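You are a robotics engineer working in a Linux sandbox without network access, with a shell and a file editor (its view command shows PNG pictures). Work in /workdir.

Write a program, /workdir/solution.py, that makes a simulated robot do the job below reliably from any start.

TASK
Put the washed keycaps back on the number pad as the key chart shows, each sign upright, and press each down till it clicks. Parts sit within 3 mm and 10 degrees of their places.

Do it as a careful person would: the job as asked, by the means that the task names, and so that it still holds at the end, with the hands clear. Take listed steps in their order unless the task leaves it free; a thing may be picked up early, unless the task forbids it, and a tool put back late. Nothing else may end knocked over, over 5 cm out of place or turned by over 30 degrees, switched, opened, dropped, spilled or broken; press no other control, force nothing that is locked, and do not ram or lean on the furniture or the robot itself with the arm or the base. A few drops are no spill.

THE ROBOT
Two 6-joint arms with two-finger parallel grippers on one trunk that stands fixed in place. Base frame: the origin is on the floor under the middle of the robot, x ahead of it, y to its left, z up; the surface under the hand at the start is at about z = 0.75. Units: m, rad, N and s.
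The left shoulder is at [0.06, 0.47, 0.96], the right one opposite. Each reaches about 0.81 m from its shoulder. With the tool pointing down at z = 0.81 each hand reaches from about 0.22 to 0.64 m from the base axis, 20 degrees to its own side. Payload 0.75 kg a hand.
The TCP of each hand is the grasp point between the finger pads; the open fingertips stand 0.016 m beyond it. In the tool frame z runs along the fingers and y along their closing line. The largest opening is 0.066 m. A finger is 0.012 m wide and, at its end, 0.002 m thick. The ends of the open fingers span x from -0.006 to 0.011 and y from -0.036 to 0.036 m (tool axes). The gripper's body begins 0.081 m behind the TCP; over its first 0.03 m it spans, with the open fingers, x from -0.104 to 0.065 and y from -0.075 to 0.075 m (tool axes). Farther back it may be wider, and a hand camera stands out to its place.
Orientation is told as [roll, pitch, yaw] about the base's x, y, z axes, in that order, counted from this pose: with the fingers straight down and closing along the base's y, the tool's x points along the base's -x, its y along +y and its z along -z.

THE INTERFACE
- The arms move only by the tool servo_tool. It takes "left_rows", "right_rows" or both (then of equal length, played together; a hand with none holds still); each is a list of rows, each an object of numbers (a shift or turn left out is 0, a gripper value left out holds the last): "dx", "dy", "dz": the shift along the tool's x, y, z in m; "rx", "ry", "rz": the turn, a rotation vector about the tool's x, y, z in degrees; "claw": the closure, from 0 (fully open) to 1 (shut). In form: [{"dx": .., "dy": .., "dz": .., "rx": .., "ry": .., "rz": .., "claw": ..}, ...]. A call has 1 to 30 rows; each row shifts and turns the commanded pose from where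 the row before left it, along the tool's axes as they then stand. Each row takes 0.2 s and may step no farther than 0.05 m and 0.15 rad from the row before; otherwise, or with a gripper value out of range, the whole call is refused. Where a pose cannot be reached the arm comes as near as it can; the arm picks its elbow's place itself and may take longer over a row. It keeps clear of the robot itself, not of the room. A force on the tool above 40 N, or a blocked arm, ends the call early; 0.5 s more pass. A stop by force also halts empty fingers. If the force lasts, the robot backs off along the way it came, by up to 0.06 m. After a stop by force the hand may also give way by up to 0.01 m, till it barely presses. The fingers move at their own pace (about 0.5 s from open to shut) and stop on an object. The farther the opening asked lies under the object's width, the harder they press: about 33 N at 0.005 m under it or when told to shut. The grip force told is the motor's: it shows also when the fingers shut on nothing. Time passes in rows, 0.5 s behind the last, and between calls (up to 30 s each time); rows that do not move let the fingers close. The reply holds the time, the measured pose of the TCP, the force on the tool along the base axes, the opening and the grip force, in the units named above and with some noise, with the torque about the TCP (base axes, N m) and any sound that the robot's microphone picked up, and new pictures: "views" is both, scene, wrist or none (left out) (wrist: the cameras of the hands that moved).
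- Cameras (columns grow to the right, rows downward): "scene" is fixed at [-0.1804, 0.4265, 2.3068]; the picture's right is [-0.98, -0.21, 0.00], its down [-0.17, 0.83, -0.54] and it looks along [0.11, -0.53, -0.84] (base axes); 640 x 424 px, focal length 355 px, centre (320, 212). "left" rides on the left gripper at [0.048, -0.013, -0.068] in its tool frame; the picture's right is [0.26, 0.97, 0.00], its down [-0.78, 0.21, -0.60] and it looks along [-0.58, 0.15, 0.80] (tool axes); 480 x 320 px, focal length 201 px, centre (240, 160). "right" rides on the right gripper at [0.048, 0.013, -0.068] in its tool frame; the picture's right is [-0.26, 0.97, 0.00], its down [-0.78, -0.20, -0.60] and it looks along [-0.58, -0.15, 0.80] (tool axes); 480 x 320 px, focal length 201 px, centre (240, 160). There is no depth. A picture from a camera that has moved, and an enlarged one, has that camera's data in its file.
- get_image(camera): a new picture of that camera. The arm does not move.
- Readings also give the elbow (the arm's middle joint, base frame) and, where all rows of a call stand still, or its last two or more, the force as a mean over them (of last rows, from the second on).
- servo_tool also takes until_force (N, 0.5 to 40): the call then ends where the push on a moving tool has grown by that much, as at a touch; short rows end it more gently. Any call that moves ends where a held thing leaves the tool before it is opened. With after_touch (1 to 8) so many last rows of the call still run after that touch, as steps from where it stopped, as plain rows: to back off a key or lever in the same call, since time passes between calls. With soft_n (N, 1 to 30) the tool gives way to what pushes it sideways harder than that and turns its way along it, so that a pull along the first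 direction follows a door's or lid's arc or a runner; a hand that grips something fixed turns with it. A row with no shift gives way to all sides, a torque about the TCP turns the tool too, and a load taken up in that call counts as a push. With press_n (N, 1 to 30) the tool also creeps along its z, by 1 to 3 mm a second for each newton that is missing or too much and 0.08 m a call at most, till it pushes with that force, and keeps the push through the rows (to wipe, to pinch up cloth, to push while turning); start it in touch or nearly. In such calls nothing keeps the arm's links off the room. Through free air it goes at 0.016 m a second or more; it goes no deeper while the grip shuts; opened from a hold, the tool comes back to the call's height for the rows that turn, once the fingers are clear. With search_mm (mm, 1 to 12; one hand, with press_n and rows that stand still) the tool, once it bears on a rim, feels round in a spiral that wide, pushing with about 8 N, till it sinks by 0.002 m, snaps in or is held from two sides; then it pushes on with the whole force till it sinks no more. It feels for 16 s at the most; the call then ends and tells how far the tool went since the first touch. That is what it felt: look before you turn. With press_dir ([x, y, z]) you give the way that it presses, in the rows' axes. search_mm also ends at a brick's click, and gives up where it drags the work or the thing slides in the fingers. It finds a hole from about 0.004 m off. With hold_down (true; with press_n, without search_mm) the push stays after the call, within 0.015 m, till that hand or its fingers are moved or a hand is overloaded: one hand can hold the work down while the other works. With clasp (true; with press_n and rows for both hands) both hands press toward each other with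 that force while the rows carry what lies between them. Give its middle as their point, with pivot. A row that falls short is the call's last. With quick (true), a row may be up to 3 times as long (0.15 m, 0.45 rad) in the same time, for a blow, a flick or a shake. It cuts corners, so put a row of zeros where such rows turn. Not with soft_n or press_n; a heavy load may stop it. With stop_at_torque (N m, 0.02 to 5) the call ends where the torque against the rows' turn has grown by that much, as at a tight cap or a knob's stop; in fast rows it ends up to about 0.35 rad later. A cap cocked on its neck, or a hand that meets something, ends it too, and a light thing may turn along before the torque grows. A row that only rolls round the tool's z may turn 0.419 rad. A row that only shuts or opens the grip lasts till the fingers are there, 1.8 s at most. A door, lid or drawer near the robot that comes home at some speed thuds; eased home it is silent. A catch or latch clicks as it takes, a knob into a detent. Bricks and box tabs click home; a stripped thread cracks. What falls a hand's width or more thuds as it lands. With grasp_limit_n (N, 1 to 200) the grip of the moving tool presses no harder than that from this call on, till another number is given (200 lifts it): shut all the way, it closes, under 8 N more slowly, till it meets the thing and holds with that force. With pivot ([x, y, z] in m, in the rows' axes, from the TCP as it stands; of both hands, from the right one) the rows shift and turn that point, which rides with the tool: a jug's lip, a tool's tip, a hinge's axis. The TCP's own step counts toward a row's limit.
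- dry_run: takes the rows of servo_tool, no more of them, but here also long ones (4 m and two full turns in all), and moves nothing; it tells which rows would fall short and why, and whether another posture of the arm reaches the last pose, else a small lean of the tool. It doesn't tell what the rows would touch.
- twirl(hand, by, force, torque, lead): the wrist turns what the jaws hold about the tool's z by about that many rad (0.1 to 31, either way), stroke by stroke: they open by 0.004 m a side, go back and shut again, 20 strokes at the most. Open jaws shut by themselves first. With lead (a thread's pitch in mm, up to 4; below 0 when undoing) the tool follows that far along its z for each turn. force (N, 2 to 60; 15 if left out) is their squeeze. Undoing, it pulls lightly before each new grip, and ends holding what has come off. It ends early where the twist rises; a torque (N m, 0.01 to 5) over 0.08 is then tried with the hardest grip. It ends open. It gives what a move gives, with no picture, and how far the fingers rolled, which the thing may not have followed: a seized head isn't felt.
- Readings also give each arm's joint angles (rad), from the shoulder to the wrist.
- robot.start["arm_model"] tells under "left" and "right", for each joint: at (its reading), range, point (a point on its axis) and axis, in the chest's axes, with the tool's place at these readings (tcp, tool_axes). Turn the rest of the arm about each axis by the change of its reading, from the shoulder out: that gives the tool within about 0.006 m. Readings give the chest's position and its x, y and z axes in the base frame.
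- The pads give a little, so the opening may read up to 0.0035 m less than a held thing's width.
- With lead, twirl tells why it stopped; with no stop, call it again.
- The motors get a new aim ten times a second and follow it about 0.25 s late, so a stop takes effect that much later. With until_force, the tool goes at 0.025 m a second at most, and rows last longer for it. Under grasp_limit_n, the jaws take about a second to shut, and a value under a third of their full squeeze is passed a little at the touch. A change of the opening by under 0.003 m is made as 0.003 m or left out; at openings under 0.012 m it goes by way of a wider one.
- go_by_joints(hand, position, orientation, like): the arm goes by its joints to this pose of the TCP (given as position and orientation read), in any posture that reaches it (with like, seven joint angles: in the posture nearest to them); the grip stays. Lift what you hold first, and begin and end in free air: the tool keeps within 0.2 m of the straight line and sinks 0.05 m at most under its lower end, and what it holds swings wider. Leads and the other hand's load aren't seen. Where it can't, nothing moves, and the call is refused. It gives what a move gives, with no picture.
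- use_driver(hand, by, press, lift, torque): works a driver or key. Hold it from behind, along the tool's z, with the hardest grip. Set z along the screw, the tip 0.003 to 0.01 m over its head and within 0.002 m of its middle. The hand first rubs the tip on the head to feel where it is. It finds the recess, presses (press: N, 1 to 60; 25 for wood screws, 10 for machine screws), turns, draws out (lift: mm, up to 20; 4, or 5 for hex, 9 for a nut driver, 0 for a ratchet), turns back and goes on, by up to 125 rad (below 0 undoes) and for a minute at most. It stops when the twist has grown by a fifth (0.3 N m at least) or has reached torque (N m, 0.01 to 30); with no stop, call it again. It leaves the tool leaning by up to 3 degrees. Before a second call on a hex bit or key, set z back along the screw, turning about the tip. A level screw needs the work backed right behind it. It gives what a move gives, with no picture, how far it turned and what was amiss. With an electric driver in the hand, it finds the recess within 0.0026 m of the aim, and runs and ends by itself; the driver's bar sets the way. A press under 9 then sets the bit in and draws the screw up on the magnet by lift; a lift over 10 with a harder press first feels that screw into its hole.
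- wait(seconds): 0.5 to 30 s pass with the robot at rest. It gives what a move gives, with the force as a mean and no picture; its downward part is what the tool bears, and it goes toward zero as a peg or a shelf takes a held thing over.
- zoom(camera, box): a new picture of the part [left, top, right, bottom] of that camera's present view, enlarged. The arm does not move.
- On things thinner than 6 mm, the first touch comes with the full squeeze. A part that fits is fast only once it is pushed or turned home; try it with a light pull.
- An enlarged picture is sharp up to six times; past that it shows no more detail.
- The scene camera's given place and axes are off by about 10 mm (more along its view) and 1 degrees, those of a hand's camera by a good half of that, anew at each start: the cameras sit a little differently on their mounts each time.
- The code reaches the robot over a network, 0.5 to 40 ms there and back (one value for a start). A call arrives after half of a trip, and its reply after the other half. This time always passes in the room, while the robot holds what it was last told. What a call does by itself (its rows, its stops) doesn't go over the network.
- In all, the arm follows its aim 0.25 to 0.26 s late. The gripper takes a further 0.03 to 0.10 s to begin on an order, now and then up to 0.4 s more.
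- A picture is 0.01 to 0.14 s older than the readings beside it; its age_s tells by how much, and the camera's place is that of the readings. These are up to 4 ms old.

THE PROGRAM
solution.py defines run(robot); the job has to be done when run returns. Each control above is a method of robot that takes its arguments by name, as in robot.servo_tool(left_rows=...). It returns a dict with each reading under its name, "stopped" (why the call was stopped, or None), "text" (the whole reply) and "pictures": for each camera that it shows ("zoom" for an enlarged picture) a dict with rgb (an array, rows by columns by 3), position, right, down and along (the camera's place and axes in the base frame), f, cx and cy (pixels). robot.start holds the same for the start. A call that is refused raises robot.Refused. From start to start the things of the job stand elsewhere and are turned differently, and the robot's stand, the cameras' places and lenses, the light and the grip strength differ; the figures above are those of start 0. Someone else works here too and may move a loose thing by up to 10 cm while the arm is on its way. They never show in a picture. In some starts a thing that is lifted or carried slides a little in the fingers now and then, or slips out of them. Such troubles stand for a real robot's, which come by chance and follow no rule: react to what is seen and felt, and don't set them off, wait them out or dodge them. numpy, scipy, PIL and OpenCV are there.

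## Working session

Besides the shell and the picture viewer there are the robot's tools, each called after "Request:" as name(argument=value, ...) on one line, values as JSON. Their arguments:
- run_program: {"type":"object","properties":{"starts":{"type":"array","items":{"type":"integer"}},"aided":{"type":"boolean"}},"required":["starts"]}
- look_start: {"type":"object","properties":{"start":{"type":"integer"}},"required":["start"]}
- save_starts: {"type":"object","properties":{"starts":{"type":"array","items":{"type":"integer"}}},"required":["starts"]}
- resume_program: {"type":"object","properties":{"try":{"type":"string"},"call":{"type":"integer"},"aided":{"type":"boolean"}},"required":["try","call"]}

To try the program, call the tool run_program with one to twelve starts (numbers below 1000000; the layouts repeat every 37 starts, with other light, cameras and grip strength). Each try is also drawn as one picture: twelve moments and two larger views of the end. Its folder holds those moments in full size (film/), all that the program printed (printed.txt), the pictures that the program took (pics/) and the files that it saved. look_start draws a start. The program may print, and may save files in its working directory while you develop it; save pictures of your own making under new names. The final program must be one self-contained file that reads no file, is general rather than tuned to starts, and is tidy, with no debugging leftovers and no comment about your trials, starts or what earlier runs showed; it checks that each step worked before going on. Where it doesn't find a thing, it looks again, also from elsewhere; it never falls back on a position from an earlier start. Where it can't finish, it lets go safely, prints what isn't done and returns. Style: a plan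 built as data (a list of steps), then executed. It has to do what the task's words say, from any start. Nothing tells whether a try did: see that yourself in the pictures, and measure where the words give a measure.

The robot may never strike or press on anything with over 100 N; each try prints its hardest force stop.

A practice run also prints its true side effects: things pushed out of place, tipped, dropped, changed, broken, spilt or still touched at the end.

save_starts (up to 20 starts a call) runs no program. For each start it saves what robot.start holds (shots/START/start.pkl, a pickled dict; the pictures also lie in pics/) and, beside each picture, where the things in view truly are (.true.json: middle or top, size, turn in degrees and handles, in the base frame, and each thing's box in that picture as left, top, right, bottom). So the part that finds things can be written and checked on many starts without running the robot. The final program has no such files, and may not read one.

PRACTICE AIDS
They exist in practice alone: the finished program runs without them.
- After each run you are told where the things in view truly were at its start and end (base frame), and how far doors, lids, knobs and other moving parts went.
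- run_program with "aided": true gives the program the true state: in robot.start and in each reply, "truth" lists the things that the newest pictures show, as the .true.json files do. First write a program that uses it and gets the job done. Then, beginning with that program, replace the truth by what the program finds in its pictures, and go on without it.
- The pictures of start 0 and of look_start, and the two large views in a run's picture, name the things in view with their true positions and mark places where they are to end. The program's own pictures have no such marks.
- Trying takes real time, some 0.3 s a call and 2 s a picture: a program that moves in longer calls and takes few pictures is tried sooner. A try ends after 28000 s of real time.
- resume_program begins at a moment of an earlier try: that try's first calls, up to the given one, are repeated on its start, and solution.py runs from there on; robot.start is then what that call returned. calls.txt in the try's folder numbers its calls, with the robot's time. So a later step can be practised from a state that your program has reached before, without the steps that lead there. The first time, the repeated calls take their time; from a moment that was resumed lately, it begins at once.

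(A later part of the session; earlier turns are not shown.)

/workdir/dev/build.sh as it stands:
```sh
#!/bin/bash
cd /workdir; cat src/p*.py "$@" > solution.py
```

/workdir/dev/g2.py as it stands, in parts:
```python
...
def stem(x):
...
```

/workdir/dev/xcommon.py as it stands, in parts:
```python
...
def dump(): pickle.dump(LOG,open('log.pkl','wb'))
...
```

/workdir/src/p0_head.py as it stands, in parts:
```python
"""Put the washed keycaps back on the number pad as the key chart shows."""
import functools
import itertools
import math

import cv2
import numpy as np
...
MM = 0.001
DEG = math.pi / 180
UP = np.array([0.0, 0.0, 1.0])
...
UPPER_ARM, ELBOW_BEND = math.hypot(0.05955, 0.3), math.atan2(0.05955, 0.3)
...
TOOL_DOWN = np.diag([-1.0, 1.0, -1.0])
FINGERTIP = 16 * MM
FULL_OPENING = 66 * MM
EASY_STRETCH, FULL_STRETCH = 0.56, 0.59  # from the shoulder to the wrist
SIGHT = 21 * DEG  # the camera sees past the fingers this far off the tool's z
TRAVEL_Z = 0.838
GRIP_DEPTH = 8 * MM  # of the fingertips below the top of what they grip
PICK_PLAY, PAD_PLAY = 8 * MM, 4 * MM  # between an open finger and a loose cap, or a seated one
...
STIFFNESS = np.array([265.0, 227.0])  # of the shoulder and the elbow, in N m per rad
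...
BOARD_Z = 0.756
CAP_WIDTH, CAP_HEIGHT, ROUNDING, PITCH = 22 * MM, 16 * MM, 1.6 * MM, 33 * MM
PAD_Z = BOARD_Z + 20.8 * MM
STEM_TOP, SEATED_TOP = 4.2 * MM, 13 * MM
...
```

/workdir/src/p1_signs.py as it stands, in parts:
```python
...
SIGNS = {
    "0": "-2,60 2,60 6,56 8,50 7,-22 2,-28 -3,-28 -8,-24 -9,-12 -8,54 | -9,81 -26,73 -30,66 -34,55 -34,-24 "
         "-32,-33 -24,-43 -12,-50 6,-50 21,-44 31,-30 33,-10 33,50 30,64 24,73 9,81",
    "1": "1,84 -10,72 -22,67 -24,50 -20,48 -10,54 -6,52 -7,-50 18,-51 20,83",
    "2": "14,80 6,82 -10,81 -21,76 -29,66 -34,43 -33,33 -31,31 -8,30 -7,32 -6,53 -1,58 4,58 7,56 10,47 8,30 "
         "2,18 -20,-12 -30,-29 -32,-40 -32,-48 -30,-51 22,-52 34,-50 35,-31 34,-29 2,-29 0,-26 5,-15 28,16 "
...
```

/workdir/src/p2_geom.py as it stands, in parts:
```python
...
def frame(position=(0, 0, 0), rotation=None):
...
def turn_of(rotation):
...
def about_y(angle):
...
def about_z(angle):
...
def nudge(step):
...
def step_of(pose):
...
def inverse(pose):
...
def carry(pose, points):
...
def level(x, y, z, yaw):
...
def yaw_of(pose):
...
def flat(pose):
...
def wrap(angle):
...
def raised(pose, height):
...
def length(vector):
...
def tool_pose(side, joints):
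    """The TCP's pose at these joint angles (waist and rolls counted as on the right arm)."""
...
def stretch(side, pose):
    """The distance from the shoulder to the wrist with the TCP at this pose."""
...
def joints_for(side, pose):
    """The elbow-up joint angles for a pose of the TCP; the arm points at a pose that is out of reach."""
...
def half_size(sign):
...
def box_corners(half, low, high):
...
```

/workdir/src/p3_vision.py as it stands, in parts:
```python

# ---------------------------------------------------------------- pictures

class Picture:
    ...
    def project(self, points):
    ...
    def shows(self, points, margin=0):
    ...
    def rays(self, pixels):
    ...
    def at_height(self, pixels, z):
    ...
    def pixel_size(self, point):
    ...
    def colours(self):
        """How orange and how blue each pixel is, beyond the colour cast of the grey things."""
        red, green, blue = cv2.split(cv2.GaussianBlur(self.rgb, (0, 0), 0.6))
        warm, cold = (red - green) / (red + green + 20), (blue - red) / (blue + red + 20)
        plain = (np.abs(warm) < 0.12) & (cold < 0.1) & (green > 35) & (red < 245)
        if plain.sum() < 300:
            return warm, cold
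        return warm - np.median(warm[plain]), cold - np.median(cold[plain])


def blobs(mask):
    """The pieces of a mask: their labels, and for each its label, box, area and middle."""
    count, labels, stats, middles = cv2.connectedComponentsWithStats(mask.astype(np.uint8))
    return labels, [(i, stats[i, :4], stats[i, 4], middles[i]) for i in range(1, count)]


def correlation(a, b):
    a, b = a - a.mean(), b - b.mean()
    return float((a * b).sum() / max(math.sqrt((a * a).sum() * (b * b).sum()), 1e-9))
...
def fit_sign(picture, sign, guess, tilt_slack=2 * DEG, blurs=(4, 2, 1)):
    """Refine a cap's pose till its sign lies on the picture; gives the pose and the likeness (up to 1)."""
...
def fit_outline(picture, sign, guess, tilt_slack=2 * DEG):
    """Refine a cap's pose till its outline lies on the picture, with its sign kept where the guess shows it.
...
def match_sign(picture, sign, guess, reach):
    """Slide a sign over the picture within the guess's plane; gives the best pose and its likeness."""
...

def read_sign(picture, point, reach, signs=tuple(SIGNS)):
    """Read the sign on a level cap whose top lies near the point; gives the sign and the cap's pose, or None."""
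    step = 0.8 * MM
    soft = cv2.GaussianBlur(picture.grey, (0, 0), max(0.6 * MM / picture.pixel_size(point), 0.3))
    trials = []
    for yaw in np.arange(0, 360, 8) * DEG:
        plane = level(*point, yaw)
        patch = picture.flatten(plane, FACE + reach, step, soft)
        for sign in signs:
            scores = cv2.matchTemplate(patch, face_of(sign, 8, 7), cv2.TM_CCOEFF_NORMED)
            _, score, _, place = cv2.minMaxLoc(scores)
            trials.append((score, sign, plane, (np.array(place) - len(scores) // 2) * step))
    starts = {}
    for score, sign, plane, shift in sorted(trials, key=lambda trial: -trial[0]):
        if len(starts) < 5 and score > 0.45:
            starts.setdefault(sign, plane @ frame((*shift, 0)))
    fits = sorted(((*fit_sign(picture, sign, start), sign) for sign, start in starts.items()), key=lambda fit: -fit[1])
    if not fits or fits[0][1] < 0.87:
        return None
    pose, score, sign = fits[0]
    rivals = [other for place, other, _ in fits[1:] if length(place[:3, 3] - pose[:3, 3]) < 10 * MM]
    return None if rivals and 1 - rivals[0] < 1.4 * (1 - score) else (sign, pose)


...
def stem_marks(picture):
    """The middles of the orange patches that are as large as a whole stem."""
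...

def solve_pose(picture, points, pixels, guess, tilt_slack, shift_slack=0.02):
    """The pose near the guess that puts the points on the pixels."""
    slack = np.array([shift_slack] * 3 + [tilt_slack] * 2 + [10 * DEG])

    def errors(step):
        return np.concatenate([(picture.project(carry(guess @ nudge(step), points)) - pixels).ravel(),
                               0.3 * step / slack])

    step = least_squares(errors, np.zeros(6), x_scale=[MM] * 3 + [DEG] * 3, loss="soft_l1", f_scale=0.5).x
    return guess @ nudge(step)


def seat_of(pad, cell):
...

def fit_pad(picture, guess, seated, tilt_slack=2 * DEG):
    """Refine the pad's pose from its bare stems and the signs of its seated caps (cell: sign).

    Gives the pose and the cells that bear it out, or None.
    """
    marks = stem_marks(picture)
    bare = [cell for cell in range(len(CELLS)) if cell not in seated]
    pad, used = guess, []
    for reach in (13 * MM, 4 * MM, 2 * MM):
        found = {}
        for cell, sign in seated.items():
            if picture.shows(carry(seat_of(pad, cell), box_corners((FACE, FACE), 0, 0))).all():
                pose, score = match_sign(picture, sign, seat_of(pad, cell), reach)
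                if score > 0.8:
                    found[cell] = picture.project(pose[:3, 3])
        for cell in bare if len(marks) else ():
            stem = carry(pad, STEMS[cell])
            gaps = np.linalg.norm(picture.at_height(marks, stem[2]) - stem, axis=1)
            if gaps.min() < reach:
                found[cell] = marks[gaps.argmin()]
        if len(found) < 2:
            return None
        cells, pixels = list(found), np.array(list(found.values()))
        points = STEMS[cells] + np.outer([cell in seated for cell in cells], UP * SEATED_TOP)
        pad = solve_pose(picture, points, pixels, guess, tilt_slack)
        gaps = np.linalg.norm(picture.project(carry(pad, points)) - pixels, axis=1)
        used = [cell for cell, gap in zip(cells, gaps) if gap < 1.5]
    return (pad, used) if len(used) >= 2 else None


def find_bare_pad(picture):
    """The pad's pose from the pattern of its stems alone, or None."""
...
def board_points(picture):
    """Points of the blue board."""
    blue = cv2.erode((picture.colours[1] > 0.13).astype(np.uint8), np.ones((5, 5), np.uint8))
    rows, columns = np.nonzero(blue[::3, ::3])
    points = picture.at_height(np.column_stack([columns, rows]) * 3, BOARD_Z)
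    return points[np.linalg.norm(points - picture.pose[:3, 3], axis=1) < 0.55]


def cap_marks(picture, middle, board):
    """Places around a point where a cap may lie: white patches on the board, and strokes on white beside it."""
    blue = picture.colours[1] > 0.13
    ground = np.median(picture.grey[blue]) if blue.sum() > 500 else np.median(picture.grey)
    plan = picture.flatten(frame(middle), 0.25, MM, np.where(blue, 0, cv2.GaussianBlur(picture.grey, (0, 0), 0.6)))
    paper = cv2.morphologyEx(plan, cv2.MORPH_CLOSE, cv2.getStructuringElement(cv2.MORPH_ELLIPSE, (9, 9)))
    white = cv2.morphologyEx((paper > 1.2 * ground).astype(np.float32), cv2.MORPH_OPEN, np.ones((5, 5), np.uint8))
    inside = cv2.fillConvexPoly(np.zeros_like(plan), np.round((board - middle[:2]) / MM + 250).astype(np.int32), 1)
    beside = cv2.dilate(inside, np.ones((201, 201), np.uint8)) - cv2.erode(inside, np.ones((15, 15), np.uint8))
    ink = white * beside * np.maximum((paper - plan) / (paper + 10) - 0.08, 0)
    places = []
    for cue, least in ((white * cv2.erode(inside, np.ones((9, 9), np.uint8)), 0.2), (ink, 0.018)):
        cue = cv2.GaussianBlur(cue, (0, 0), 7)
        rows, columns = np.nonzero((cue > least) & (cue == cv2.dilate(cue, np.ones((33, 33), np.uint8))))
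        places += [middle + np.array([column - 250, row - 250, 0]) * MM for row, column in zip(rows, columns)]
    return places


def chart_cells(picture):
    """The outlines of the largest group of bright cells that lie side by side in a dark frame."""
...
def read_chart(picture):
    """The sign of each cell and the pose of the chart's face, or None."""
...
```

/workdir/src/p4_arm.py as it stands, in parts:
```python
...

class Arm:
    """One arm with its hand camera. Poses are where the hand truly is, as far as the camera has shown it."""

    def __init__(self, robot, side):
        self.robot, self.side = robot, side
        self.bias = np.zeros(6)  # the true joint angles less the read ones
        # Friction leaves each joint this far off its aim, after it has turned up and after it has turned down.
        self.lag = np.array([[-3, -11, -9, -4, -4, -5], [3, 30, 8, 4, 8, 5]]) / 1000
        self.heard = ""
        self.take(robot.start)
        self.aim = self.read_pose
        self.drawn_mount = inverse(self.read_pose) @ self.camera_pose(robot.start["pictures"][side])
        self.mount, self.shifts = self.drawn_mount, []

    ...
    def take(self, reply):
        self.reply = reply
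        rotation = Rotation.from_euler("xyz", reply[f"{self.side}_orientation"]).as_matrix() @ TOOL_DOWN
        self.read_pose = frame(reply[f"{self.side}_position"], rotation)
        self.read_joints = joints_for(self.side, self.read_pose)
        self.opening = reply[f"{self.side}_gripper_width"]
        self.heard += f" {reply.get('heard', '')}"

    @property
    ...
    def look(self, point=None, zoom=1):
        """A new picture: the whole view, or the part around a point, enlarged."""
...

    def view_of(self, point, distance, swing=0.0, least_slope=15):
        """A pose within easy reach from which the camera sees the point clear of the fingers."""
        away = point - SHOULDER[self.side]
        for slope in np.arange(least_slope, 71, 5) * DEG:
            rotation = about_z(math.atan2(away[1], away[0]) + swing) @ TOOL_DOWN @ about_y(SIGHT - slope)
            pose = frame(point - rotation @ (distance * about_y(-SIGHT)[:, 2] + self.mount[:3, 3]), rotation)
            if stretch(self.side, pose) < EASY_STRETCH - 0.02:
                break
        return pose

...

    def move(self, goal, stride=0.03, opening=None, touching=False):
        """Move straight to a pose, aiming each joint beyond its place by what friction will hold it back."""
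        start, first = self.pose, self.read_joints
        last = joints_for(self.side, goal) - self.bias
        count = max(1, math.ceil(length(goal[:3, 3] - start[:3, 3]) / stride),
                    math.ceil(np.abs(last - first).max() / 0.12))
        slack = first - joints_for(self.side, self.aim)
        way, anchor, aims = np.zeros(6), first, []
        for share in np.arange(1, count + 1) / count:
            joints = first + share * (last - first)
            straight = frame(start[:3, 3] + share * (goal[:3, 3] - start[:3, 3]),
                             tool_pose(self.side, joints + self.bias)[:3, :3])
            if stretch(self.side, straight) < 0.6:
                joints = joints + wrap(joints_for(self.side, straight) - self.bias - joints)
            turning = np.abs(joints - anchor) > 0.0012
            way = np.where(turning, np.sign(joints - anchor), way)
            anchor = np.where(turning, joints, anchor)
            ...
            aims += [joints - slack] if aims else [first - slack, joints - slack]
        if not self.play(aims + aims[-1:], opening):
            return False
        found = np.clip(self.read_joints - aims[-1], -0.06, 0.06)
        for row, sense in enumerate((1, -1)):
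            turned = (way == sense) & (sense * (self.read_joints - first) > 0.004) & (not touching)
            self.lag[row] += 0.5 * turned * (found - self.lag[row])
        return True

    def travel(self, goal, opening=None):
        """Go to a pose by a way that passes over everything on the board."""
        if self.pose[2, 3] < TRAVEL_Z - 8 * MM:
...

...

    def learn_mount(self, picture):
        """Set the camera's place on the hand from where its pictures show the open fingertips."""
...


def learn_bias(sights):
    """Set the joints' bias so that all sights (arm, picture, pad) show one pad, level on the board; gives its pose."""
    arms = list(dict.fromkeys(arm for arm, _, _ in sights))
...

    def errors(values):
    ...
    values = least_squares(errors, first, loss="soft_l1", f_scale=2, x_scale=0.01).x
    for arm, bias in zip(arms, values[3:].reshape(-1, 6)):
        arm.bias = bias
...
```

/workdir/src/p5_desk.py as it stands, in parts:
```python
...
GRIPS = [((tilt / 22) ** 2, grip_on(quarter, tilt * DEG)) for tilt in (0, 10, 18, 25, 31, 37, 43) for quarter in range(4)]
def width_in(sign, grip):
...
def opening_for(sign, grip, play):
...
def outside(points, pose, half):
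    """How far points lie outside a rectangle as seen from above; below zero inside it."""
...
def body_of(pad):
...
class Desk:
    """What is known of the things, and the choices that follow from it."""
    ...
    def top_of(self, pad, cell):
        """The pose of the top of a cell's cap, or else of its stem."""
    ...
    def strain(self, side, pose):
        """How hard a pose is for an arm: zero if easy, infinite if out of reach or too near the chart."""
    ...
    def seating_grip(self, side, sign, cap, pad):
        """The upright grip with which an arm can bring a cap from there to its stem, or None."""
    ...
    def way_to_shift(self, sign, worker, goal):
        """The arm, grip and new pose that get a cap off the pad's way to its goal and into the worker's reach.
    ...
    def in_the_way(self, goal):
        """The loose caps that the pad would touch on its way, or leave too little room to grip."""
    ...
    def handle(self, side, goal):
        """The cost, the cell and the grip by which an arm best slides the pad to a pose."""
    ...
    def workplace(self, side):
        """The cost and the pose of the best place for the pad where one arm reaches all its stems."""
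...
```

```bash
cd /workdir
python3 - <<'E'
s=open('/workdir/src/p4_arm.py').read()
s=s.replace('''class Arm:''','''class Setback(Exception):
    """A step did not work out."""


class Arm:''',1)
s=s.replace('''        self.heard = ""
''','''        self.heard = []
        self.holds, self.held, self.taken_from = None, None, None  # a cap's sign, its pose in the hand and before
''')
s=s.replace('''        self.heard += f" {reply.get('heard', '')}"
''','''        self.load = reply[f"{self.side}_ft_force"][2]
        self.heard += re.findall(r"snap|click|pop", str(reply.get("heard", "")))
''')
a=s.index('    def view_of'); b=s.index('    def move(')
s=s[:a]+'''    def view_of(self, point, distance, swing=0.0, least_slope=15 * DEG):
        """A pose within easy reach from which the camera sees the point just ahead of the fingertips."""
        away, eye = point - SHOULDER[self.side], self.mount[:3, 3]
        sight = np.array([16 * MM, 0, FINGERTIP]) - eye
        for slope in np.arange(least_slope, 76 * DEG, 5 * DEG):
            rotation = (about_z(math.atan2(away[1], away[0]) + swing * self.inward) @ TOOL_DOWN
                        @ about_y(math.atan2(-sight[0], sight[2]) - slope))
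            pose = frame(point - rotation @ (eye + sight * distance / length(sight)), rotation)
            if stretch(self.side, pose) < EASY_STRETCH - 0.02:
                break
        return pose

    def servo(self, rows):
        self.take(self.robot.servo_tool(**{f"{self.side}_rows": rows}))
        if self.reply["stopped"] or "short by" in self.reply["text"]:
            self.aim, self.adrift = self.read_pose, True
            raise Setback(f"the {self.side} arm did not get through ({self.reply['stopped'] or 'out of reach'})")

    def play(self, aims, opening=None):
        """Lead the motors' aim through these joint angles."""
        rows, poses, pose = [], [], self.aim
        for joints in aims:
            goal = tool_pose(self.side, joints)
            shift, spin = goal[:3, 3] - pose[:3, 3], turn_of(pose[:3, :3].T @ goal[:3, :3])
            count = max(1, math.ceil(length(shift) / 0.048), math.ceil(length(spin) / 0.145))
            for _ in range(count):
                step = np.concatenate([pose[:3, :3].T @ shift, spin]) / count
                values = (*step[:3], *np.degrees(step[3:]))
                rows.append(dict(zip(("dx", "dy", "dz", "rx", "ry", "rz"), map(float, values))))
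                pose = pose @ nudge(step)
                poses.append(pose)
        if opening is not None:
            rows[0]["claw"] = float(1 - opening / FULL_OPENING)
        for first in range(0, len(rows), 30):
            self.aim = poses[first:first + 30][-1]
            self.servo(rows[first:first + 30])

'''+s[b:]
s=s.replace('''        if not self.play(aims + aims[-1:], opening):
            return False
''','''        self.play(aims + aims[-1:], opening)
''').replace('''(found - self.lag[row])
        return True
''','''(found - self.lag[row])
''')
a=s.index('    def travel('); b=s.index('    def learn_mount')
s=s[:a]+'''    def rise(self):
        if self.pose[2, 3] < TRAVEL_Z - 10 * MM:
            self.move(raised(self.pose, TRAVEL_Z - self.pose[2, 3]), stride=0.015)

    def travel(self, goal, opening=None):
        """Go to a pose by a way that passes over everything on the board."""
        self.rise()
        if goal[2, 3] < TRAVEL_Z - 10 * MM:
            self.move(raised(goal, TRAVEL_Z - goal[2, 3]), opening=opening)
        self.move(goal, opening=opening)

    def park(self):
        place = frame((0.3, -0.37 * self.inward, 0.94), TOOL_DOWN)
        if length(self.pose[:3, 3] - place[:3, 3]) > 0.04:
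            self.travel(place)

    def push(self, force):
        """Add to the push straight down, by the torque of the shoulder and the elbow alone."""
        joints = joints_for(self.side, self.aim)
        reach = length((self.read_pose[:3, 3] - SHOULDER[self.side])[:2])
        levers = np.array([reach, reach - UPPER_ARM * math.sin(self.read_joints[1] + ELBOW_BEND)])
        step = np.array([0, *(force * levers / STIFFNESS), 0, 0, 0])
        self.play([joints + step / 2, joints + step])

    def relax(self):
        """Stay in place without pushing or pulling."""
        self.play([self.read_joints - self.lag.mean(axis=0)])

    def grip(self, opening):
        self.servo([{"claw": float(1 - opening / FULL_OPENING)}])

    def regain_aim(self):
        """In free air, give the motors a known aim again after a move that was cut short."""
        if self.adrift:
            goal = raised(self.read_pose, 10 * MM)
            self.take(self.robot.go_by_joints(hand=self.side, position=goal[:3, 3].tolist(),
                                              orientation=self.reply[f"{self.side}_orientation"]))
            self.aim, self.adrift = goal, False

'''+s[b:]
s=s.replace('''        self.aim = self.read_pose
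        self.drawn''','''        self.aim, self.adrift = self.read_pose, False
        self.drawn''').replace('''        self.robot, self.side = robot, side
''','''        self.robot, self.side = robot, side
        self.inward = 1 if side == "right" else -1  # the sense of y toward the other arm
''')
s=s.replace('''    """Set the joints' bias so that all sights (arm, picture, pad) show one pad, level on the board; gives its pose."""''','''    """Set the joints' bias so that all sights (arm, picture, pad) show one pad, level on the board.

    Gives the pad's pose, or None if the sights don't agree.
    """''')
s=s.replace('''    for arm, bias in zip(arms, values[3:]''','''    if np.abs(errors(values)).max() > 6:
        return None
    for arm, bias in zip(arms, values[3:]''')
open('/workdir/src/p4_arm.py','w').write(s)

s=open('/workdir/src/p0_head.py').read()
s=s.replace("import functools","import collections\nimport functools").replace("import math\n","import math\nimport re\n").replace("SIGHT = 21 * DEG  # the camera sees past the fingers this far off the tool's z\n","")
open('/workdir/src/p0_head.py','w').write(s)

s=open('/workdir/src/p3_vision.py').read()
s=s.replace('''def blobs(mask)''','''def blobs(mask)''').replace('''        return warm - np.median(warm[plain]), cold - np.median(cold[plain])
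''','''        return warm - np.median(warm[plain]), cold - np.median(cold[plain])

    @functools.cached_property
    def blue(self):
        """Where the picture shows the board."""
        cold = self.colours[1]
        if np.sum(cold > 0.13) < 500:
            return cold > 0.13
        tone, level_of_grey = np.median(cold[cold > 0.13]), np.median(self.grey[cold > 0.13])
        return (cold > max(0.1, 0.55 * tone)) & (self.grey > 0.6 * level_of_grey)
''')
s=s.replace("cv2.erode((picture.colours[1] > 0.13).astype(np.uint8), np.ones((5, 5), np.uint8))","cv2.erode(picture.blue.astype(np.uint8), np.ones((5, 5), np.uint8))").replace("axis=1) < 0.55]","axis=1) < 0.42]")
s=s.replace("    blue = picture.colours[1] > 0.13\n","    blue = picture.blue\n")
s=s.replace('''def fit_pad(picture, guess, seated, tilt_slack=2 * DEG):''','''def fit_pad(picture, guess, seated, tilt_slack=2 * DEG, shift_slack=20 * MM):''').replace("pad = solve_pose(picture, points, pixels, guess, tilt_slack)","pad = solve_pose(picture, points, pixels, guess, tilt_slack, shift_slack)").replace("tilt_slack, shift_slack=0.02):","tilt_slack, shift_slack):")
s=s.replace('''def read_sign(''','''def fit_cap(picture, sign, guess, reach, tilt_slack=2 * DEG):
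    """The pose of a cap with a known sign near the guess, or None."""
    pose, likeness = fit_sign(picture, sign, match_sign(picture, sign, guess, reach)[0], tilt_slack)
    if likeness < 0.78:
        return None
    closer, share = fit_outline(picture, sign, pose, tilt_slack)
    return closer if share > 0.4 else pose


def read_sign(''')
open('/workdir/src/p3_vision.py','w').write(s)
E
cat > src/p6_job.py <<'E'


# ---------------------------------------------------------------- the steps

CAP_TOP_Z = BOARD_Z + CAP_HEIGHT
# Where to look for the pad, and for the chart and the caps as seen from the pad (x ahead, y outward).
PAD_SEARCH = [(0.47, 0), (0.38, 0), (0.56, 0), (0.47, -0.15), (0.47, 0.15), (0.35, -0.25), (0.35, 0.25)]
CHART_SEARCH = [(0.26, 0.04), (0.26, -0.04), (0.26, 0.16), (0.26, -0.16), (0.18, 0), (0.34, 0)]
CAP_SEARCH = [(-0.13, 0.25), (0.05, 0.25), (-0.04, 0.13), (-0.04, 0.38), (-0.17, 0.04), (0.08, 0.02), (-0.22, 0.4),
              (0.13, 0.38), (-0.24, 0.2), (-0.04, 0.5)]
MOST_SETBACKS = 5


class Job:
    """The steps of the job. Each checks its result and raises a Setback if that is not as it should be."""

    def __init__(self, robot):
        self.arms = {side: Arm(robot, side) for side in ("right", "left")}
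        self.desk = Desk()
        self.worker, self.workplace = None, None  # the side that seats the caps, and where the pad lies for that
        self.blue = np.zeros((0, 2), np.float32)
        self.setbacks = collections.Counter()
        self.checked = False

    def use(self, side):
        for arm in self.arms.values():
            if arm.side != side:
                arm.park()
        return self.arms[side]

    def nearer_side(self, point):
        return min(SHOULDER, key=lambda side: length(point - SHOULDER[side]))

    def view(self, side, point, distance, swing=0.0, least_slope=15 * DEG):
        arm = self.use(side)
        arm.travel(arm.view_of(point, distance, swing, least_slope), FULL_OPENING)
        return arm.look()

    # ------------------------------------------------------------ finding things

    def sight_bare_pad(self, side, places):
        """The first sight (arm, picture, pose) of the whole pad when looking at these places."""
        arm = self.arms[side]
        for point in places:
            for swing in (0, -0.4):
                picture = self.view(side, point, 0.33, swing)
                arm.learn_mount(picture)
                pad, marks = find_bare_pad(picture), stem_marks(picture)
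                if pad is not None:
                    return arm, picture, pad
                if len(marks) < 4:
                    break
                point = np.median(picture.at_height(marks, PAD_Z), axis=0)
        raise Setback("the number pad is not in sight")

    def get_bearings(self):
        """Find the pad, and learn from it how the arms and cameras truly stand."""
        places, sights = [np.array([x, y, PAD_Z]) for x, y in PAD_SEARCH], []
        for side, arm in self.arms.items():
            sights.append(self.sight_bare_pad(side, places))
            places.insert(0, np.array([*sights[-1][2][:2, 3], PAD_Z]))
            for distance, swing, slope in ((0.26, 0, 15), (0.26, -0.6, 15), (0.25, 0.4, 35)):
                picture = self.view(side, places[0], distance, swing, slope * DEG)
                arm.learn_mount(picture)
                pad = find_bare_pad(picture)
                if pad is not None:
                    sights.append((arm, picture, pad))
            if not arm.shifts:
                raise Setback(f"the {side} camera does not show its fingertips")
        self.desk.pad = self.desk.home = learn_bias(sights)
        if self.desk.pad is None:
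            raise Setback("the views of the number pad disagree")

    def study_chart(self):
        desk = self.desk
        for (ahead, outward), side in itertools.product(CHART_SEARCH, self.arms):
            arm = self.arms[side]
            point = desk.home[:3, 3] + (ahead, -outward * arm.inward, 0.09)
            for swing in (-0.3, -0.5):
                picture = self.view(side, point, 0.45, swing, 60 * DEG)
                cells = chart_cells(picture)
                if len(cells) < 4:
                    break
                ray = picture.rays(np.vstack(cells)[:, 0].mean(axis=0))
                point = picture.pose[:3, 3] + ray / length(ray) * length(point - picture.pose[:3, 3])
                chart = read_chart(picture) or read_chart(arm.look(point, 1.7))
                if chart:
                    desk.chart, desk.chart_face = chart
                    return
        raise Setback("the key chart cannot be read")

    def before_chart(self, points):
        return carry(inverse(self.desk.chart_face), points)[..., 2] > 0

    def note_board(self, picture):
        points = board_points(picture)
        points = np.vstack([self.blue, points[self.before_chart(points), :2]]).astype(np.float32)
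        if len(points) > 2:
            self.blue = cv2.convexHull(points)[:, 0]
            (x, y), size, angle = cv2.minAreaRect(self.blue)
            self.desk.board = level(x, y, BOARD_Z, angle * DEG), np.array(size) / 2

    def scan(self, point, swing=0.0):
        """Look at a part of the desk and read the caps there that are not where they were last seen."""
        desk, side = self.desk, self.nearer_side(point)
        picture = self.view(side, point, 0.28, swing)
        if self.workplace is None:
            self.note_board(picture)
        if desk.board is None:
            return
        board = carry(desk.board[0], box_corners(desk.board[1], 0, 0))[:4, :2]
        close_ups = []
        for mark in cap_marks(picture, np.array([*point[:2], CAP_TOP_Z - 5 * MM]), board):
            pixel = picture.project(mark)
            known = [(pose, sign) for sign, pose in desk.caps.items()]
            known += [(seat_of(desk.pad, cell), sign) for cell, sign in desk.seated.items()]
            if (not self.before_chart(mark) or picture.pixel_size(mark) > 2.2 * MM
                    or any(outside(picture.at_height(pixel, pose[2, 3] - 5 * MM), pose, half_size(sign)) < 6 * MM
                           for pose, sign in known)):
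                continue
            on_pad = outside(mark, *body_of(desk.pad)) < 0
            mark = picture.at_height(pixel, CAP_TOP_Z + 25 * MM * on_pad)
            around = mark + box_corners((30 * MM, 30 * MM), 0, 0)
            close_up = next((earlier for earlier in close_ups if earlier.shows(around).all()), None)
            if close_up is None:
                close_up = self.arms[side].look(mark, float(np.clip(picture.pixel_size(mark) / (0.4 * MM), 2, 6)))
                close_ups.append(close_up)
            reading = read_sign(close_up, mark, 22 * MM)
            if reading and reading[0] not in desk.seated.values() and abs(reading[1][2, 3] - mark[2]) < 35 * MM:
                sign, pose = reading
                desk.caps[sign] = level(*close_up.at_height(close_up.project(pose[:3, 3]), mark[2]), yaw_of(pose))

    def missing(self):
        desk = self.desk
        return [sign for sign in desk.chart if sign not in desk.caps and sign not in desk.seated.values()]

    def survey(self):
        """Look over the desk till all loose caps are found; the first looks also show the board."""
        tried = self.setbacks.total()
        for pair in (CAP_SEARCH[index:index + 2] for index in range(0, len(CAP_SEARCH), 2)):
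            for arm, (ahead, outward) in itertools.product(reversed(self.arms.values()), pair):
                if self.missing() or (self.workplace is None and pair[0] == CAP_SEARCH[0]):
                    point = self.desk.home[:2, 3] + (ahead, -outward * arm.inward)
                    self.scan(np.array([*point, CAP_TOP_Z]), (0, -0.5, 0.5)[tried % 3])
        if self.desk.board is None:
            raise Setback("the board is not in sight")

    def find_pad(self):
        """Find the pad anew, by its stems or by the sign of a seated cap."""
        desk = self.desk
        places = [desk.pad[:3, 3]] + [np.array([x, y, PAD_Z]) for x, y in PAD_SEARCH]
        if not desk.seated:
            desk.pad = flat(self.sight_bare_pad(self.nearer_side(places[0]), places)[2])
            return
        for point, swing in itertools.product(places, (0, -0.6)):
            side = self.nearer_side(point)
            picture = self.view(side, point, 0.26, swing)
            guesses = itertools.chain([desk.pad, find_bare_pad(picture)], self.pads_by_signs(side, picture, point))
            for guess in guesses:
                fit = guess is not None and fit_pad(picture, flat(guess), desk.seated)
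                if fit and len(fit[1]) >= 9 and set(fit[1]) & set(desk.seated):
                    desk.pad = flat(fit[0])
                    return
        raise Setback("the number pad is not in sight")

    def pads_by_signs(self, side, picture, point):
        """Poses of the pad that would fit the seated signs around a point."""
        desk = self.desk
        around = point[:2] + box_corners((0.2, 0.2), 0, 0)[:4, :2]
        marks = cap_marks(picture, np.array([*point[:2], PAD_Z + SEATED_TOP]), around)
        for mark in sorted(marks, key=lambda mark: length(mark - point))[:10]:
            reading = read_sign(self.arms[side].look(mark, 3), mark, 22 * MM)
            if reading and reading[0] in desk.seated.values():
                yield level(*reading[1][:2, 3], mark[2], yaw_of(reading[1])) @ inverse(
                    seat_of(np.eye(4), desk.chart.index(reading[0])))

    def see_pad(self, arm, slack):
        """Refine the pad's pose, which should be right within the slack, from where the hand is."""
        desk, picture = self.desk, arm.look()
        fit = fit_pad(picture, flat(desk.pad), desk.seated, shift_slack=slack)
        if not fit or (len(fit[1]) < 3 and slack > 5 * MM) or length((fit[0] - desk.pad)[:2, 3]) > slack + 4 * MM:
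            raise Setback("the number pad is not where it was")
        desk.pad = fit[0]
        return picture

    def see_held(self, arm):
        """Check that the cap is still in the hand, and measure how it sits there."""
        sign = arm.holds
        if arm.opening < CAP_HEIGHT - 4 * MM:
            arm.holds = None
            raise Setback(f"cap {sign} has slipped out of the hand")
        picture = arm.look(carry(arm.pose, arm.held[:3, 3]), 2.5)
        for lean in (0, 15, -15, 30, -30):
            swing = frame((0, 0, FINGERTIP - 4 * MM), about_y(lean * DEG)) @ frame((0, 0, 4 * MM - FINGERTIP))
            cap = fit_cap(picture, sign, picture.tool @ swing @ arm.held, 10 * MM, 6 * DEG)
            if cap is not None:
                arm.held = inverse(picture.tool) @ cap
                return
        raise Setback(f"cap {sign} cannot be made out in the hand")

    # ------------------------------------------------------------ moving caps

    def descend(self, arm, goal):
        """Lower the open fingers around something, and make up for a stop too high or too low."""
        arm.move(goal, stride=6 * MM)
        if abs(arm.pose[2, 3] - goal[2, 3]) > 2.5 * MM:
            arm.move(goal, stride=6 * MM, touching=True)
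        if arm.pose[2, 3] - goal[2, 3] > 5 * MM:
            raise Setback("the fingers have met something on their way down")

    def pick(self, arm, sign, grip):
        desk, opening = self.desk, opening_for(sign, grip, PICK_PLAY)
        planned = desk.caps.pop(sign)
        arm.travel(raised(planned @ grip, 50 * MM), opening)
        picture = arm.look(planned[:3, 3], 2.5)
        reading = read_sign(picture, planned[:3, 3], 25 * MM)
        if reading and reading[0] not in desk.seated.values():
            desk.caps[reading[0]] = flat(fit_outline(picture, *reading)[0])
        cap = desk.caps.get(sign)
        if cap is None or desk.strain(arm.side, cap @ grip) == math.inf:
            self.scan(planned[:3, 3])
            raise Setback(f"cap {sign} is not where it was")
        arm.move(raised(cap @ grip, 17 * MM), stride=0.012)
        cap = fit_cap(arm.look(cap[:3, 3], 2.5), sign, cap, 8 * MM)
        del desk.caps[sign]
        if cap is None:
            raise Setback(f"cap {sign} is not where it was")
        self.descend(arm, flat(cap) @ grip)
        arm.grip(0)
        if abs(arm.opening - width_in(sign, grip)) > 4 * MM:
            raise Setback(f"the fingers have missed cap {sign}")
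        arm.holds, arm.held, arm.taken_from = sign, inverse(grip), flat(cap)
        arm.rise()

    def put(self, arm, spot):
        """Set the held cap down at a pose, let go and rise."""
        sign, goal = arm.holds, spot @ inverse(arm.held)
        arm.move(raised(goal, 12 * MM), stride=0.012)
        arm.move(raised(goal, -2 * MM), stride=5 * MM, touching=True)
        if arm.pose[2, 3] - goal[2, 3] > 9 * MM and not np.allclose(spot, arm.taken_from):
            raise Setback(f"the place for cap {sign} is not free")
        arm.relax()
        arm.grip(opening_for(sign, inverse(arm.held), 6 * MM))
        arm.holds = None
        arm.rise()
        cap = fit_cap(arm.look(spot[:3, 3], 2.5), sign, spot, 15 * MM)
        if cap is None:
            raise Setback(f"cap {sign} is not where it was set down")
        self.desk.caps[sign] = flat(cap)

    def carry_to(self, arm, spot):
        goal = spot @ inverse(arm.held)
        arm.travel(raised(goal, TRAVEL_Z - goal[2, 3]))

    def shift(self, sign):
        """Move a cap off the pad's way and toward the arm that seats it."""
        way = self.desk.way_to_shift(sign, self.worker, self.workplace)
        if way is None:
            raise Setback(f"cap {sign} cannot be reached")
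        side, grip, spot = way
        arm = self.use(side)
        self.pick(arm, sign, grip)
        self.carry_to(arm, spot)
        self.see_held(arm)
        self.put(arm, spot)

    def fetch(self, sign):
        """Bring a cap to where the worker can take it straight to its stem."""
        desk = self.desk
        if sign not in desk.caps:
            self.survey()
        for _ in range(4):
            if sign not in desk.caps:
                raise Setback(f"cap {sign} is not in sight")
            if desk.seating_grip(self.worker, sign, desk.caps[sign], desk.pad) is not None:
                return
            self.shift(sign)
        raise Setback(f"cap {sign} cannot be brought within reach")

    # ------------------------------------------------------------ seating caps

    def thread(self, arm, cell):
        """Lower the held cap onto its stem; tells whether the stem has entered it."""
        def over(height):
            return seat_of(self.desk.pad, cell) @ frame(UP * height) @ inverse(arm.held)

        def offset(slack):
            picture = self.see_pad(arm, slack)
            return (inverse(seat_of(self.desk.pad, cell)) @ picture.tool @ arm.held)[:3, 3]

        arm.travel(over(40 * MM))
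        self.see_held(arm)
        if arm.held[2, 2] > -math.cos(12 * DEG) or length(arm.held[:3, 3] - UP * (FINGERTIP - GRIP_DEPTH)) > 7 * MM:
            raise Setback(f"cap {arm.holds} sits askew in the hand")
        offset(10 * MM)
        arm.move(over(20 * MM), stride=8 * MM)
        self.see_held(arm)
        offset(3 * MM)
        for _ in range(3):
            arm.move(over(10 * MM), stride=6 * MM)
            if length(offset(2 * MM)[:2]) < 2.2 * MM:
                break
        arm.move(over(-0.5 * MM), stride=3 * MM, touching=True)
        left = offset(2 * MM)
        return length(left[:2]) < 3.2 * MM and left[2] < 6 * MM

    def push_home(self, arm):
        """Push harder by steps till a click is heard, and ease off again."""
        for force in (7, 6, 6, 6):
            if self.has_clicked(arm) or arm.load > 28:
                break
            arm.push(force)
        arm.relax()

    def has_clicked(self, arm):
        return bool(arm.heard) and arm.heard[-1] != "pop"

    def seat(self, sign):
        desk, arm = self.desk, self.use(self.worker)
        cell = desk.chart.index(sign)
        self.pick(arm, sign, desk.seating_grip(self.worker, sign, desk.caps[sign], desk.pad))
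        arm.heard.clear()
        if not any(self.thread(arm, cell) for _ in range(3)):
            raise Setback(f"cap {sign} does not go onto its stem")
        self.push_home(arm)
        arm.grip(CAP_WIDTH + 2 * PAD_PLAY)
        arm.holds = None
        desk.seated[cell] = sign
        arm.rise()
        if self.has_clicked(arm):
            desk.clicked.add(cell)
        else:
            self.press(cell)

    def sits_right(self, arm, cell):
        """Whether the cell's own sign stands upright in its place and no higher than it should."""
        desk = self.desk
        seat = seat_of(desk.pad, cell)
        cap = fit_cap(arm.look(seat[:3, 3], 3), desk.seated[cell], seat, 6 * MM)
        if cap is None:
            return False
        error = step_of(inverse(seat) @ cap)
        return length(error[:2]) < 3 * MM and error[2] < 4 * MM and length(error[3:]) < 8 * DEG

    def press(self, cell):
        """Press a cap down with the shut fingers, unless it is known to have clicked."""
        desk = self.desk
        if cell in desk.clicked:
            return
        seat = flat(seat_of(desk.pad, cell))
        _, side, grip = min(((lean + desk.strain(side, seat @ grip), side, grip)
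                             for side in SHOULDER for lean, grip in GRIPS), key=lambda choice: choice[0])
        arm = self.use(side)

        def over(height):
            return seat_of(desk.pad, cell) @ frame(UP * (height + GRIP_DEPTH)) @ grip

        arm.travel(over(32 * MM), CAP_WIDTH + 2 * PAD_PLAY)
        self.see_pad(arm, 10 * MM)
        if fit_cap(arm.look(seat[:3, 3], 3), desk.seated[cell], seat_of(desk.pad, cell), 6 * MM) is None:
            raise Setback(f"cap {desk.seated.pop(cell)} is not on its stem")
        arm.move(over(12 * MM), stride=8 * MM, opening=0)
        arm.heard.clear()
        arm.move(over(-MM), stride=3 * MM, touching=True)
        self.push_home(arm)
        arm.move(over(32 * MM), stride=0.012)
        arm.grip(CAP_WIDTH + 2 * PAD_PLAY)
        self.see_pad(arm, 10 * MM)
        if not (self.has_clicked(arm) or self.sits_right(arm, cell)):
            raise Setback(f"cap {desk.seated[cell]} does not go down")
        desk.clicked.add(cell)

    # ------------------------------------------------------------ moving the pad

    def choose_workplace(self):
        places = {side: self.desk.workplace(side) for side in ([self.worker] if self.desk.seated else SHOULDER)}
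        self.worker = min(places, key=lambda side: places[side][0])
        self.workplace = places[self.worker][1]

    def clear_way(self):
        """Move the caps that lie between the pad and its workplace."""
        desk = self.desk
        for _ in range(3):
            while desk.in_the_way(self.workplace):
                self.shift(desk.in_the_way(self.workplace)[0])
            self.scan(np.array([*self.workplace[:2, 3], CAP_TOP_Z]))
            if not desk.in_the_way(self.workplace):
                return
        raise Setback("the pad's way is not clear")

    def slide(self, goal):
        """Slide the pad over the board, holding it by a stem or by a seated cap."""
        desk, arm = self.desk, self.use(self.worker)
        _, cell, grip = desk.handle(self.worker, goal)
        if cell is None:
            raise Setback("the number pad cannot be reached")
        width = width_in(desk.seated[cell], grip) if cell in desk.seated else CAP_WIDTH
        opening = min(width + 2 * PAD_PLAY, FULL_OPENING)
        arm.travel(raised(flat(desk.top_of(desk.pad, cell)) @ grip, 42 * MM), opening)
        self.see_pad(arm, 12 * MM)
        arm.move(raised(flat(desk.top_of(desk.pad, cell)) @ grip, 13 * MM), stride=0.01)
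        self.see_pad(arm, 3 * MM)
        self.descend(arm, flat(desk.top_of(desk.pad, cell)) @ grip)
        arm.heard.clear()
        arm.grip(0)
        for _ in range(3):
            if arm.opening < 3 * MM:
                raise Setback("the fingers have lost the pad")
            picture = self.see_pad(arm, 8 * MM)
            if is_near(desk.pad, goal, 7 * MM, 5 * DEG):
                break
            way = level(*goal[:2, 3], desk.pad[2, 3], yaw_of(goal)) @ inverse(flat(desk.pad))
            arm.move(frame((0.5 * way @ picture.tool)[:3, 3] * 2, (way @ picture.tool)[:3, :3]), stride=8 * MM, touching=True)
            desk.pad = arm.pose @ inverse(picture.tool) @ desk.pad
        arm.relax()
        arm.grip(opening)
        arm.rise()
        if "pop" in arm.heard:
            desk.clicked.discard(cell)
        self.see_pad(arm, 12 * MM)
        if not is_near(desk.pad, goal, 20 * MM, 10 * DEG):
            raise Setback("the number pad has not come along")

    # ------------------------------------------------------------ the whole

    def check(self):
        """Look at the finished pad; a cap that does not sit right is pressed or seated again."""
        desk = self.desk
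        doubtful = set(desk.seated)
        for swing in (0, -0.6, 0.5):
            if doubtful:
                picture = self.view(self.nearer_side(desk.pad[:3, 3]), desk.pad[:3, 3], 0.24, swing)
                fit = fit_pad(picture, flat(desk.pad), desk.seated)
                if not fit:
                    raise Setback("the number pad is not where it was")
                doubtful -= set(fit[1])
        desk.clicked -= doubtful
        if doubtful:
            raise Setback(f"these caps do not look right: {' '.join(desk.seated[cell] for cell in doubtful)}")
        self.checked = True

    def plan(self):
        """The steps that are left, each as its subject, its action and the action's arguments."""
        desk = self.desk
        if desk.board is None:
            return ([("pad", self.get_bearings)] * (desk.home is None)
                    + [("chart", self.study_chart)] * (desk.chart is None)
                    + [("board", self.survey), ("board", self.choose_workplace)])
        loose = [sign for sign in desk.chart if sign not in desk.seated.values() and self.setbacks[sign] < MOST_SETBACKS]
        loose.sort(key=lambda sign: (sign not in desk.caps, self.setbacks[sign] > 1,
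                                     length(desk.caps.get(sign, desk.pad)[:3, 3] - SHOULDER[self.worker])))
        steps = []
        if loose and not is_near(desk.pad, self.workplace, 20 * MM, 10 * DEG):
            steps += [("way", self.clear_way), ("pad", self.slide, self.workplace)]
        for sign in loose:
            steps += [(sign, self.fetch, sign), (sign, self.seat, sign)]
        if (loose or not is_near(desk.pad, desk.home, 20 * MM, 10 * DEG)) and self.setbacks["home"] < MOST_SETBACKS:
            steps += [("home", self.slide, desk.home)]
        if not self.checked:
            steps += [(sign, self.press, cell) for cell, sign in enumerate(desk.chart)
                      if sign in loose or (cell in desk.seated and self.setbacks[sign] < MOST_SETBACKS)]
            steps += [("check", self.check)]
        return steps

    def let_go(self):
        """Set down what the hands hold where it came from, and lift them clear."""
        for arm in self.arms.values():
            if arm.holds and arm.opening > CAP_HEIGHT - 4 * MM:
                arm.rise()
                arm.regain_aim()
                self.carry_to(arm, arm.taken_from)
                self.put(arm, arm.taken_from)
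            elif arm.pose[2, 3] < TRAVEL_Z - 10 * MM:
                arm.relax()
                arm.grip(min(max(arm.opening, CAP_WIDTH) + 2 * PAD_PLAY * (arm.opening < CAP_WIDTH + MM), FULL_OPENING))
                arm.rise()
            arm.holds = None
            arm.regain_aim()

    def undone(self):
        desk = self.desk
        if desk.chart is None:
            return ["no cap is on the pad, as the pad or the key chart was not made out"]
        faults = [f"cap {sign} is not pressed home" if cell in desk.seated else f"cap {sign} is not on its stem"
                  for cell, sign in enumerate(desk.chart) if cell not in desk.clicked]
        return faults + ["the pad is not back in its place"] * (not is_near(desk.pad, desk.home, 40 * MM, 25 * DEG))


def is_near(pose, goal, distance, angle):
    return length((pose - goal)[:2, 3]) < distance and abs(wrap(yaw_of(pose) - yaw_of(goal))) < angle


def execute(job, steps, robot):
    """Carry out steps; gives the subject of the one that failed, or None."""
    for subject, action, *arguments in steps:
        try:
            action(*arguments)
        except (Setback, robot.Refused) as setback:
            print(f"Setback: {setback}.")
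            return subject
    return None


def run(robot):
    job = Job(robot)
    while job.setbacks.total() < 30 and (steps := job.plan()):
        subject = execute(job, steps, robot)
        if subject is None:
            continue
        job.setbacks[subject] += 1
        execute(job, [("hands", job.let_go)], robot)
        if subject not in SIGNS and subject != "home" and job.setbacks[subject] >= MOST_SETBACKS:
            break
        if job.desk.home is not None:
            execute(job, [("pad", job.find_pad)], robot)
    for step in [("hands", job.let_go)] + [("hands", arm.park) for arm in job.arms.values()]:
        execute(job, [step], robot)
    faults = job.undone()
    print("Not done: " + "; ".join(faults) + "." if faults else "All caps are on their stems and pressed home.")
E
python3 - <<'E'
s=open('/workdir/src/p6_job.py').read()
s=s.replace("arm.move(frame((0.5 * way @ picture.tool)[:3, 3] * 2, (way @ picture.tool)[:3, :3]), stride=8 * MM, touching=True)","arm.move(way @ picture.tool, stride=8 * MM, touching=True)")
open('/workdir/src/p6_job.py','w').write(s)
E
cat > dev/spy.py <<'E'


import pickle, time, traceback, builtins
np.set_printoptions(precision=1, suppress=True, linewidth=170)
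LOG=[]; TRACE=[]; STACK=[]
def trace(*a): TRACE.append(f"{len(LOG):4d} {'.'*len(STACK)}"+' '.join(str(x) for x in a))
def dpose(A,B):
    D=inverse(A)@B; return np.round(np.r_[D[:3,3]*1e3,turn_of(D[:3,:3])/DEG],1)
def short(x):
    if isinstance(x,Arm): return x.side[0]
    if isinstance(x,np.ndarray) and x.shape==(4,4): return f"<{x[0,3]*1e3:.0f},{x[1,3]*1e3:.0f},{x[2,3]*1e3:.0f},y{yaw_of(x)/DEG:.0f},t{math.acos(min(1,abs(x[2,2])))/DEG:.0f}>"
    if isinstance(x,np.ndarray): return str(np.round(x*1e3))
    if isinstance(x,float): return f'{x:.3f}'
    return str(x)
class Spy:
    def __init__(s,r): s._r=r; s.start=r.start; s.Refused=r.Refused
    def __getattr__(s,n):
        def f(**k):
            d=getattr(s._r,n)(**k); e=dict(d); e.pop('text',None); e.pop('truth',None)
            e['pictures']={a:{**b,'rgb':None} for a,b in (d.get('pictures') or {}).items()}
            LOG.append(['/'.join(STACK),n,e,k,None])
            if d.get('heard') or d.get('stopped'): trace('HEARD',d.get('heard'),d.get('stopped'))
            return d
        return f
def wrapm(name):
    f=getattr(Job,name)
    def g(self,*a):
        if name not in('see_pad','see_held','descend','press','push_home'): trace(name,*map(short,a))
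        STACK.append(name); old=self.desk.pad; h=a[0].held if name=='see_held' else None
        try: r=f(self,*a)
        except Setback as e:
            if not getattr(e,'seen',0): trace('SETBACK',e); e.seen=1; builtins.print(len(LOG),'/'.join(STACK),end=' ')
            raise
        finally: STACK.pop()
        if name=='see_pad':
            arm=a[0]; x=''
            if arm.holds: x=dpose(seat_of(self.desk.pad,self.desk.chart.index(arm.holds)),r.tool@arm.held)
            trace('pad',dpose(old,self.desk.pad),x)
        if name=='see_held': trace('held',dpose(h,a[0].held),a[0].opening)
        if name=='descend': trace('desc',dpose(a[1],a[0].pose),round(stretch(a[0].side,a[1]),3))
        if name=='get_bearings': trace('pad',short(self.desk.pad),*[(x.bias/DEG,np.array(x.shifts).round(4).tolist()) for x in self.arms.values()])
        if name=='study_chart': trace(self.desk.chart,short(self.desk.chart_face))
        if name=='scan': trace('caps',len(self.desk.caps),'missing',self.missing())
        if name=='choose_workplace': trace(self.worker,short(self.workplace),short(self.desk.board[0]),short(self.desk.board[1]),{k:short(v) for k,v in self.desk.caps.items()})
        if name in('thread','sits_right'): trace('->',r,'load',a[0].load)
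        return r
    setattr(Job,name,g)
for _n in 'get_bearings study_chart scan survey find_pad see_pad see_held descend pick put shift thread push_home seat sits_right press choose_workplace clear_way slide check let_go'.split():
    if hasattr(Job,_n): wrapm(_n)
_pf=Arm.picture_from
def _pf2(self,data):
    p=_pf(self,data); LOG[-1][4]=(p.pose,p.tool); return p
Arm.picture_from=_pf2
_run=run
def run(robot):
    t=time.time()
    try: _run(Spy(robot))
    finally:
        pickle.dump(LOG,open('log.pkl','wb')); open('trace.txt','w').write('\n'.join(TRACE)+'\n'); print(f'{time.time()-t:.0f}s real')
E
dev/build.sh dev/spy.py; python3 -c "import solution"; python3 --version; ls runs/010_start11/pics | head -5
```

```text
Python 3.13.15
000_left.json
000_left.png
000_right.json
000_right.png
000_scene.json
```

Request:
run_program(starts=[11], aided=true)

```text
start 11: the program ran to its end; ended at 1360 s after 1058 calls; force stops 0; side effects: none; picture: runs/011_start11/film.png
truly, at the start (base frame, m): number pad middle [0.395, -0.01, 0.768], turned -90.0 degrees; keycap middle [0.272, 0.228, 0.764], turned -92.0 degrees; keycap middle [0.456, -0.245, 0.764], turned -70.0 degrees; keycap middle [0.276, 0.306, 0.764], turned -70.0 degrees; keycap middle [0.451, 0.313, 0.764], turned -85.0 degrees; keycap middle [0.359, 0.145, 0.764], turned -89.0 degrees; keycap middle [0.401, -0.177, 0.764], turned 105.0 degrees; keycap middle [0.275, 0.14, 0.764], turned -100.0 degrees; long keycap middle [0.456, 0.142, 0.764], turned -108.0 degrees; keycap middle [0.361, 0.316, 0.764], turned -82.0 degrees; keycap middle [0.363, 0.229, 0.764], turned -110.0 degrees; keycap middle [0.361, -0.334, 0.764], turned -99.0 degrees; keycap middle [0.275, -0.335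, 0.764], turned -76.0 degrees; keycap middle [0.5, -0.32, 0.764], turned -177.0 degrees; keycap middle [0.326, -0.248, 0.764], turned 129.0 degrees; long keycap middle [0.216, -0.22, 0.764], turned -29.0 degrees
truly, at the end (base frame, m): number pad middle [0.333, -0.089, 0.768], turned -91.0 degrees; keycap middle [0.274, 0.226, 0.764], turned -91.0 degrees; keycap middle [0.391, -0.074, 0.782], turned -91.0 degrees; keycap middle [0.23, 0.027, 0.764], turned -84.0 degrees; keycap middle [0.45, 0.309, 0.764], turned -86.0 degrees; keycap middle [0.367, 0.148, 0.764], turned -89.0 degrees; keycap middle [0.358, -0.073, 0.782], turned -91.0 degrees; keycap middle [0.358, -0.106, 0.782], turned -91.0 degrees; long keycap middle [0.455, 0.138, 0.764], turned -108.0 degrees; keycap middle [0.36, 0.311, 0.764], turned -81.0 degrees; keycap middle [0.359, 0.228, 0.764], turned -110.0 degrees; keycap middle [0.325, -0.105, 0.782], turned -92.0 degrees; keycap middle [0.293, -0.039, 0.782], turned -91.0 degrees; keycap middle [0.488, -0.322, 0.764], turned -178.0 degrees; keycap middle [0.292, -0.105, 0.782], turned -92.0 degrees; long keycap middle [0.216, -0.22, 0.764], turned -28.0 degrees
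136 seat/pick Setback: cap ENT is not where it was.
166 seat/pick Setback: cap ENT is not where it was.
Setback: cap 2 cannot be brought within reach.
Setback: cap 2 cannot be brought within reach.
398 seat/pick/descend Setback: the right arm did not get through (out of reach).
417 shift/put Setback: the place for cap 7 is not free.
440 shift/put Setback: the place for cap 7 is not free.
463 shift/put Setback: the place for cap + is not free.
486 shift/put Setback: the place for cap NUM is not free.
509 shift/put Setback: the place for cap NUM is not free.
533 shift/put Setback: the place for cap + is not free.
556 shift/put Setback: the place for cap 5 is not free.
580 shift/put Setback: the place for cap 5 is not free.
603 shift/put Setback: the place for cap 0 is not free.
627 shift/put Setback: the place for cap 0 is not free.
656 seat/pick Setback: the right arm did not get through (out of reach).
671 shift/put Setback: the place for cap 4 is not free.
695 shift/put Setback: the place for cap 4 is not free.
718 shift/put Setback: the place for cap - is not free.
742 shift/put Setback: the place for cap - is not free.
759 seat/pick Setback: cap ENT is not where it was.
790 seat/pick Setback: cap ENT is not where it was.
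797 seat/pick/descend Setback: the right arm did not get through (out of reach).
810 seat/pick Setback: cap ENT is not where it was.
Setback: cap 2 cannot be brought within reach.
Setback: cap 2 cannot be brought within reach.
Setback: cap 2 cannot be brought within reach.
1003 seat/pick/descend Setback: the right arm did not get through (out of reach).
1022 shift/put Setback: the place for cap 7 is not free.
1046 shift/put Setback: the place for cap 7 is not free.
Not done: cap NUM is not on its stem; cap x is not on its stem; cap 7 is not on its stem; cap 4 is not on its stem; cap 5 is not on its stem; cap 2 is not on its stem; cap - is not on its stem; cap + is not on its stem; cap ENT is not on its stem; cap 0 is not on its stem; the pad is not back in its place.
1363s real
```

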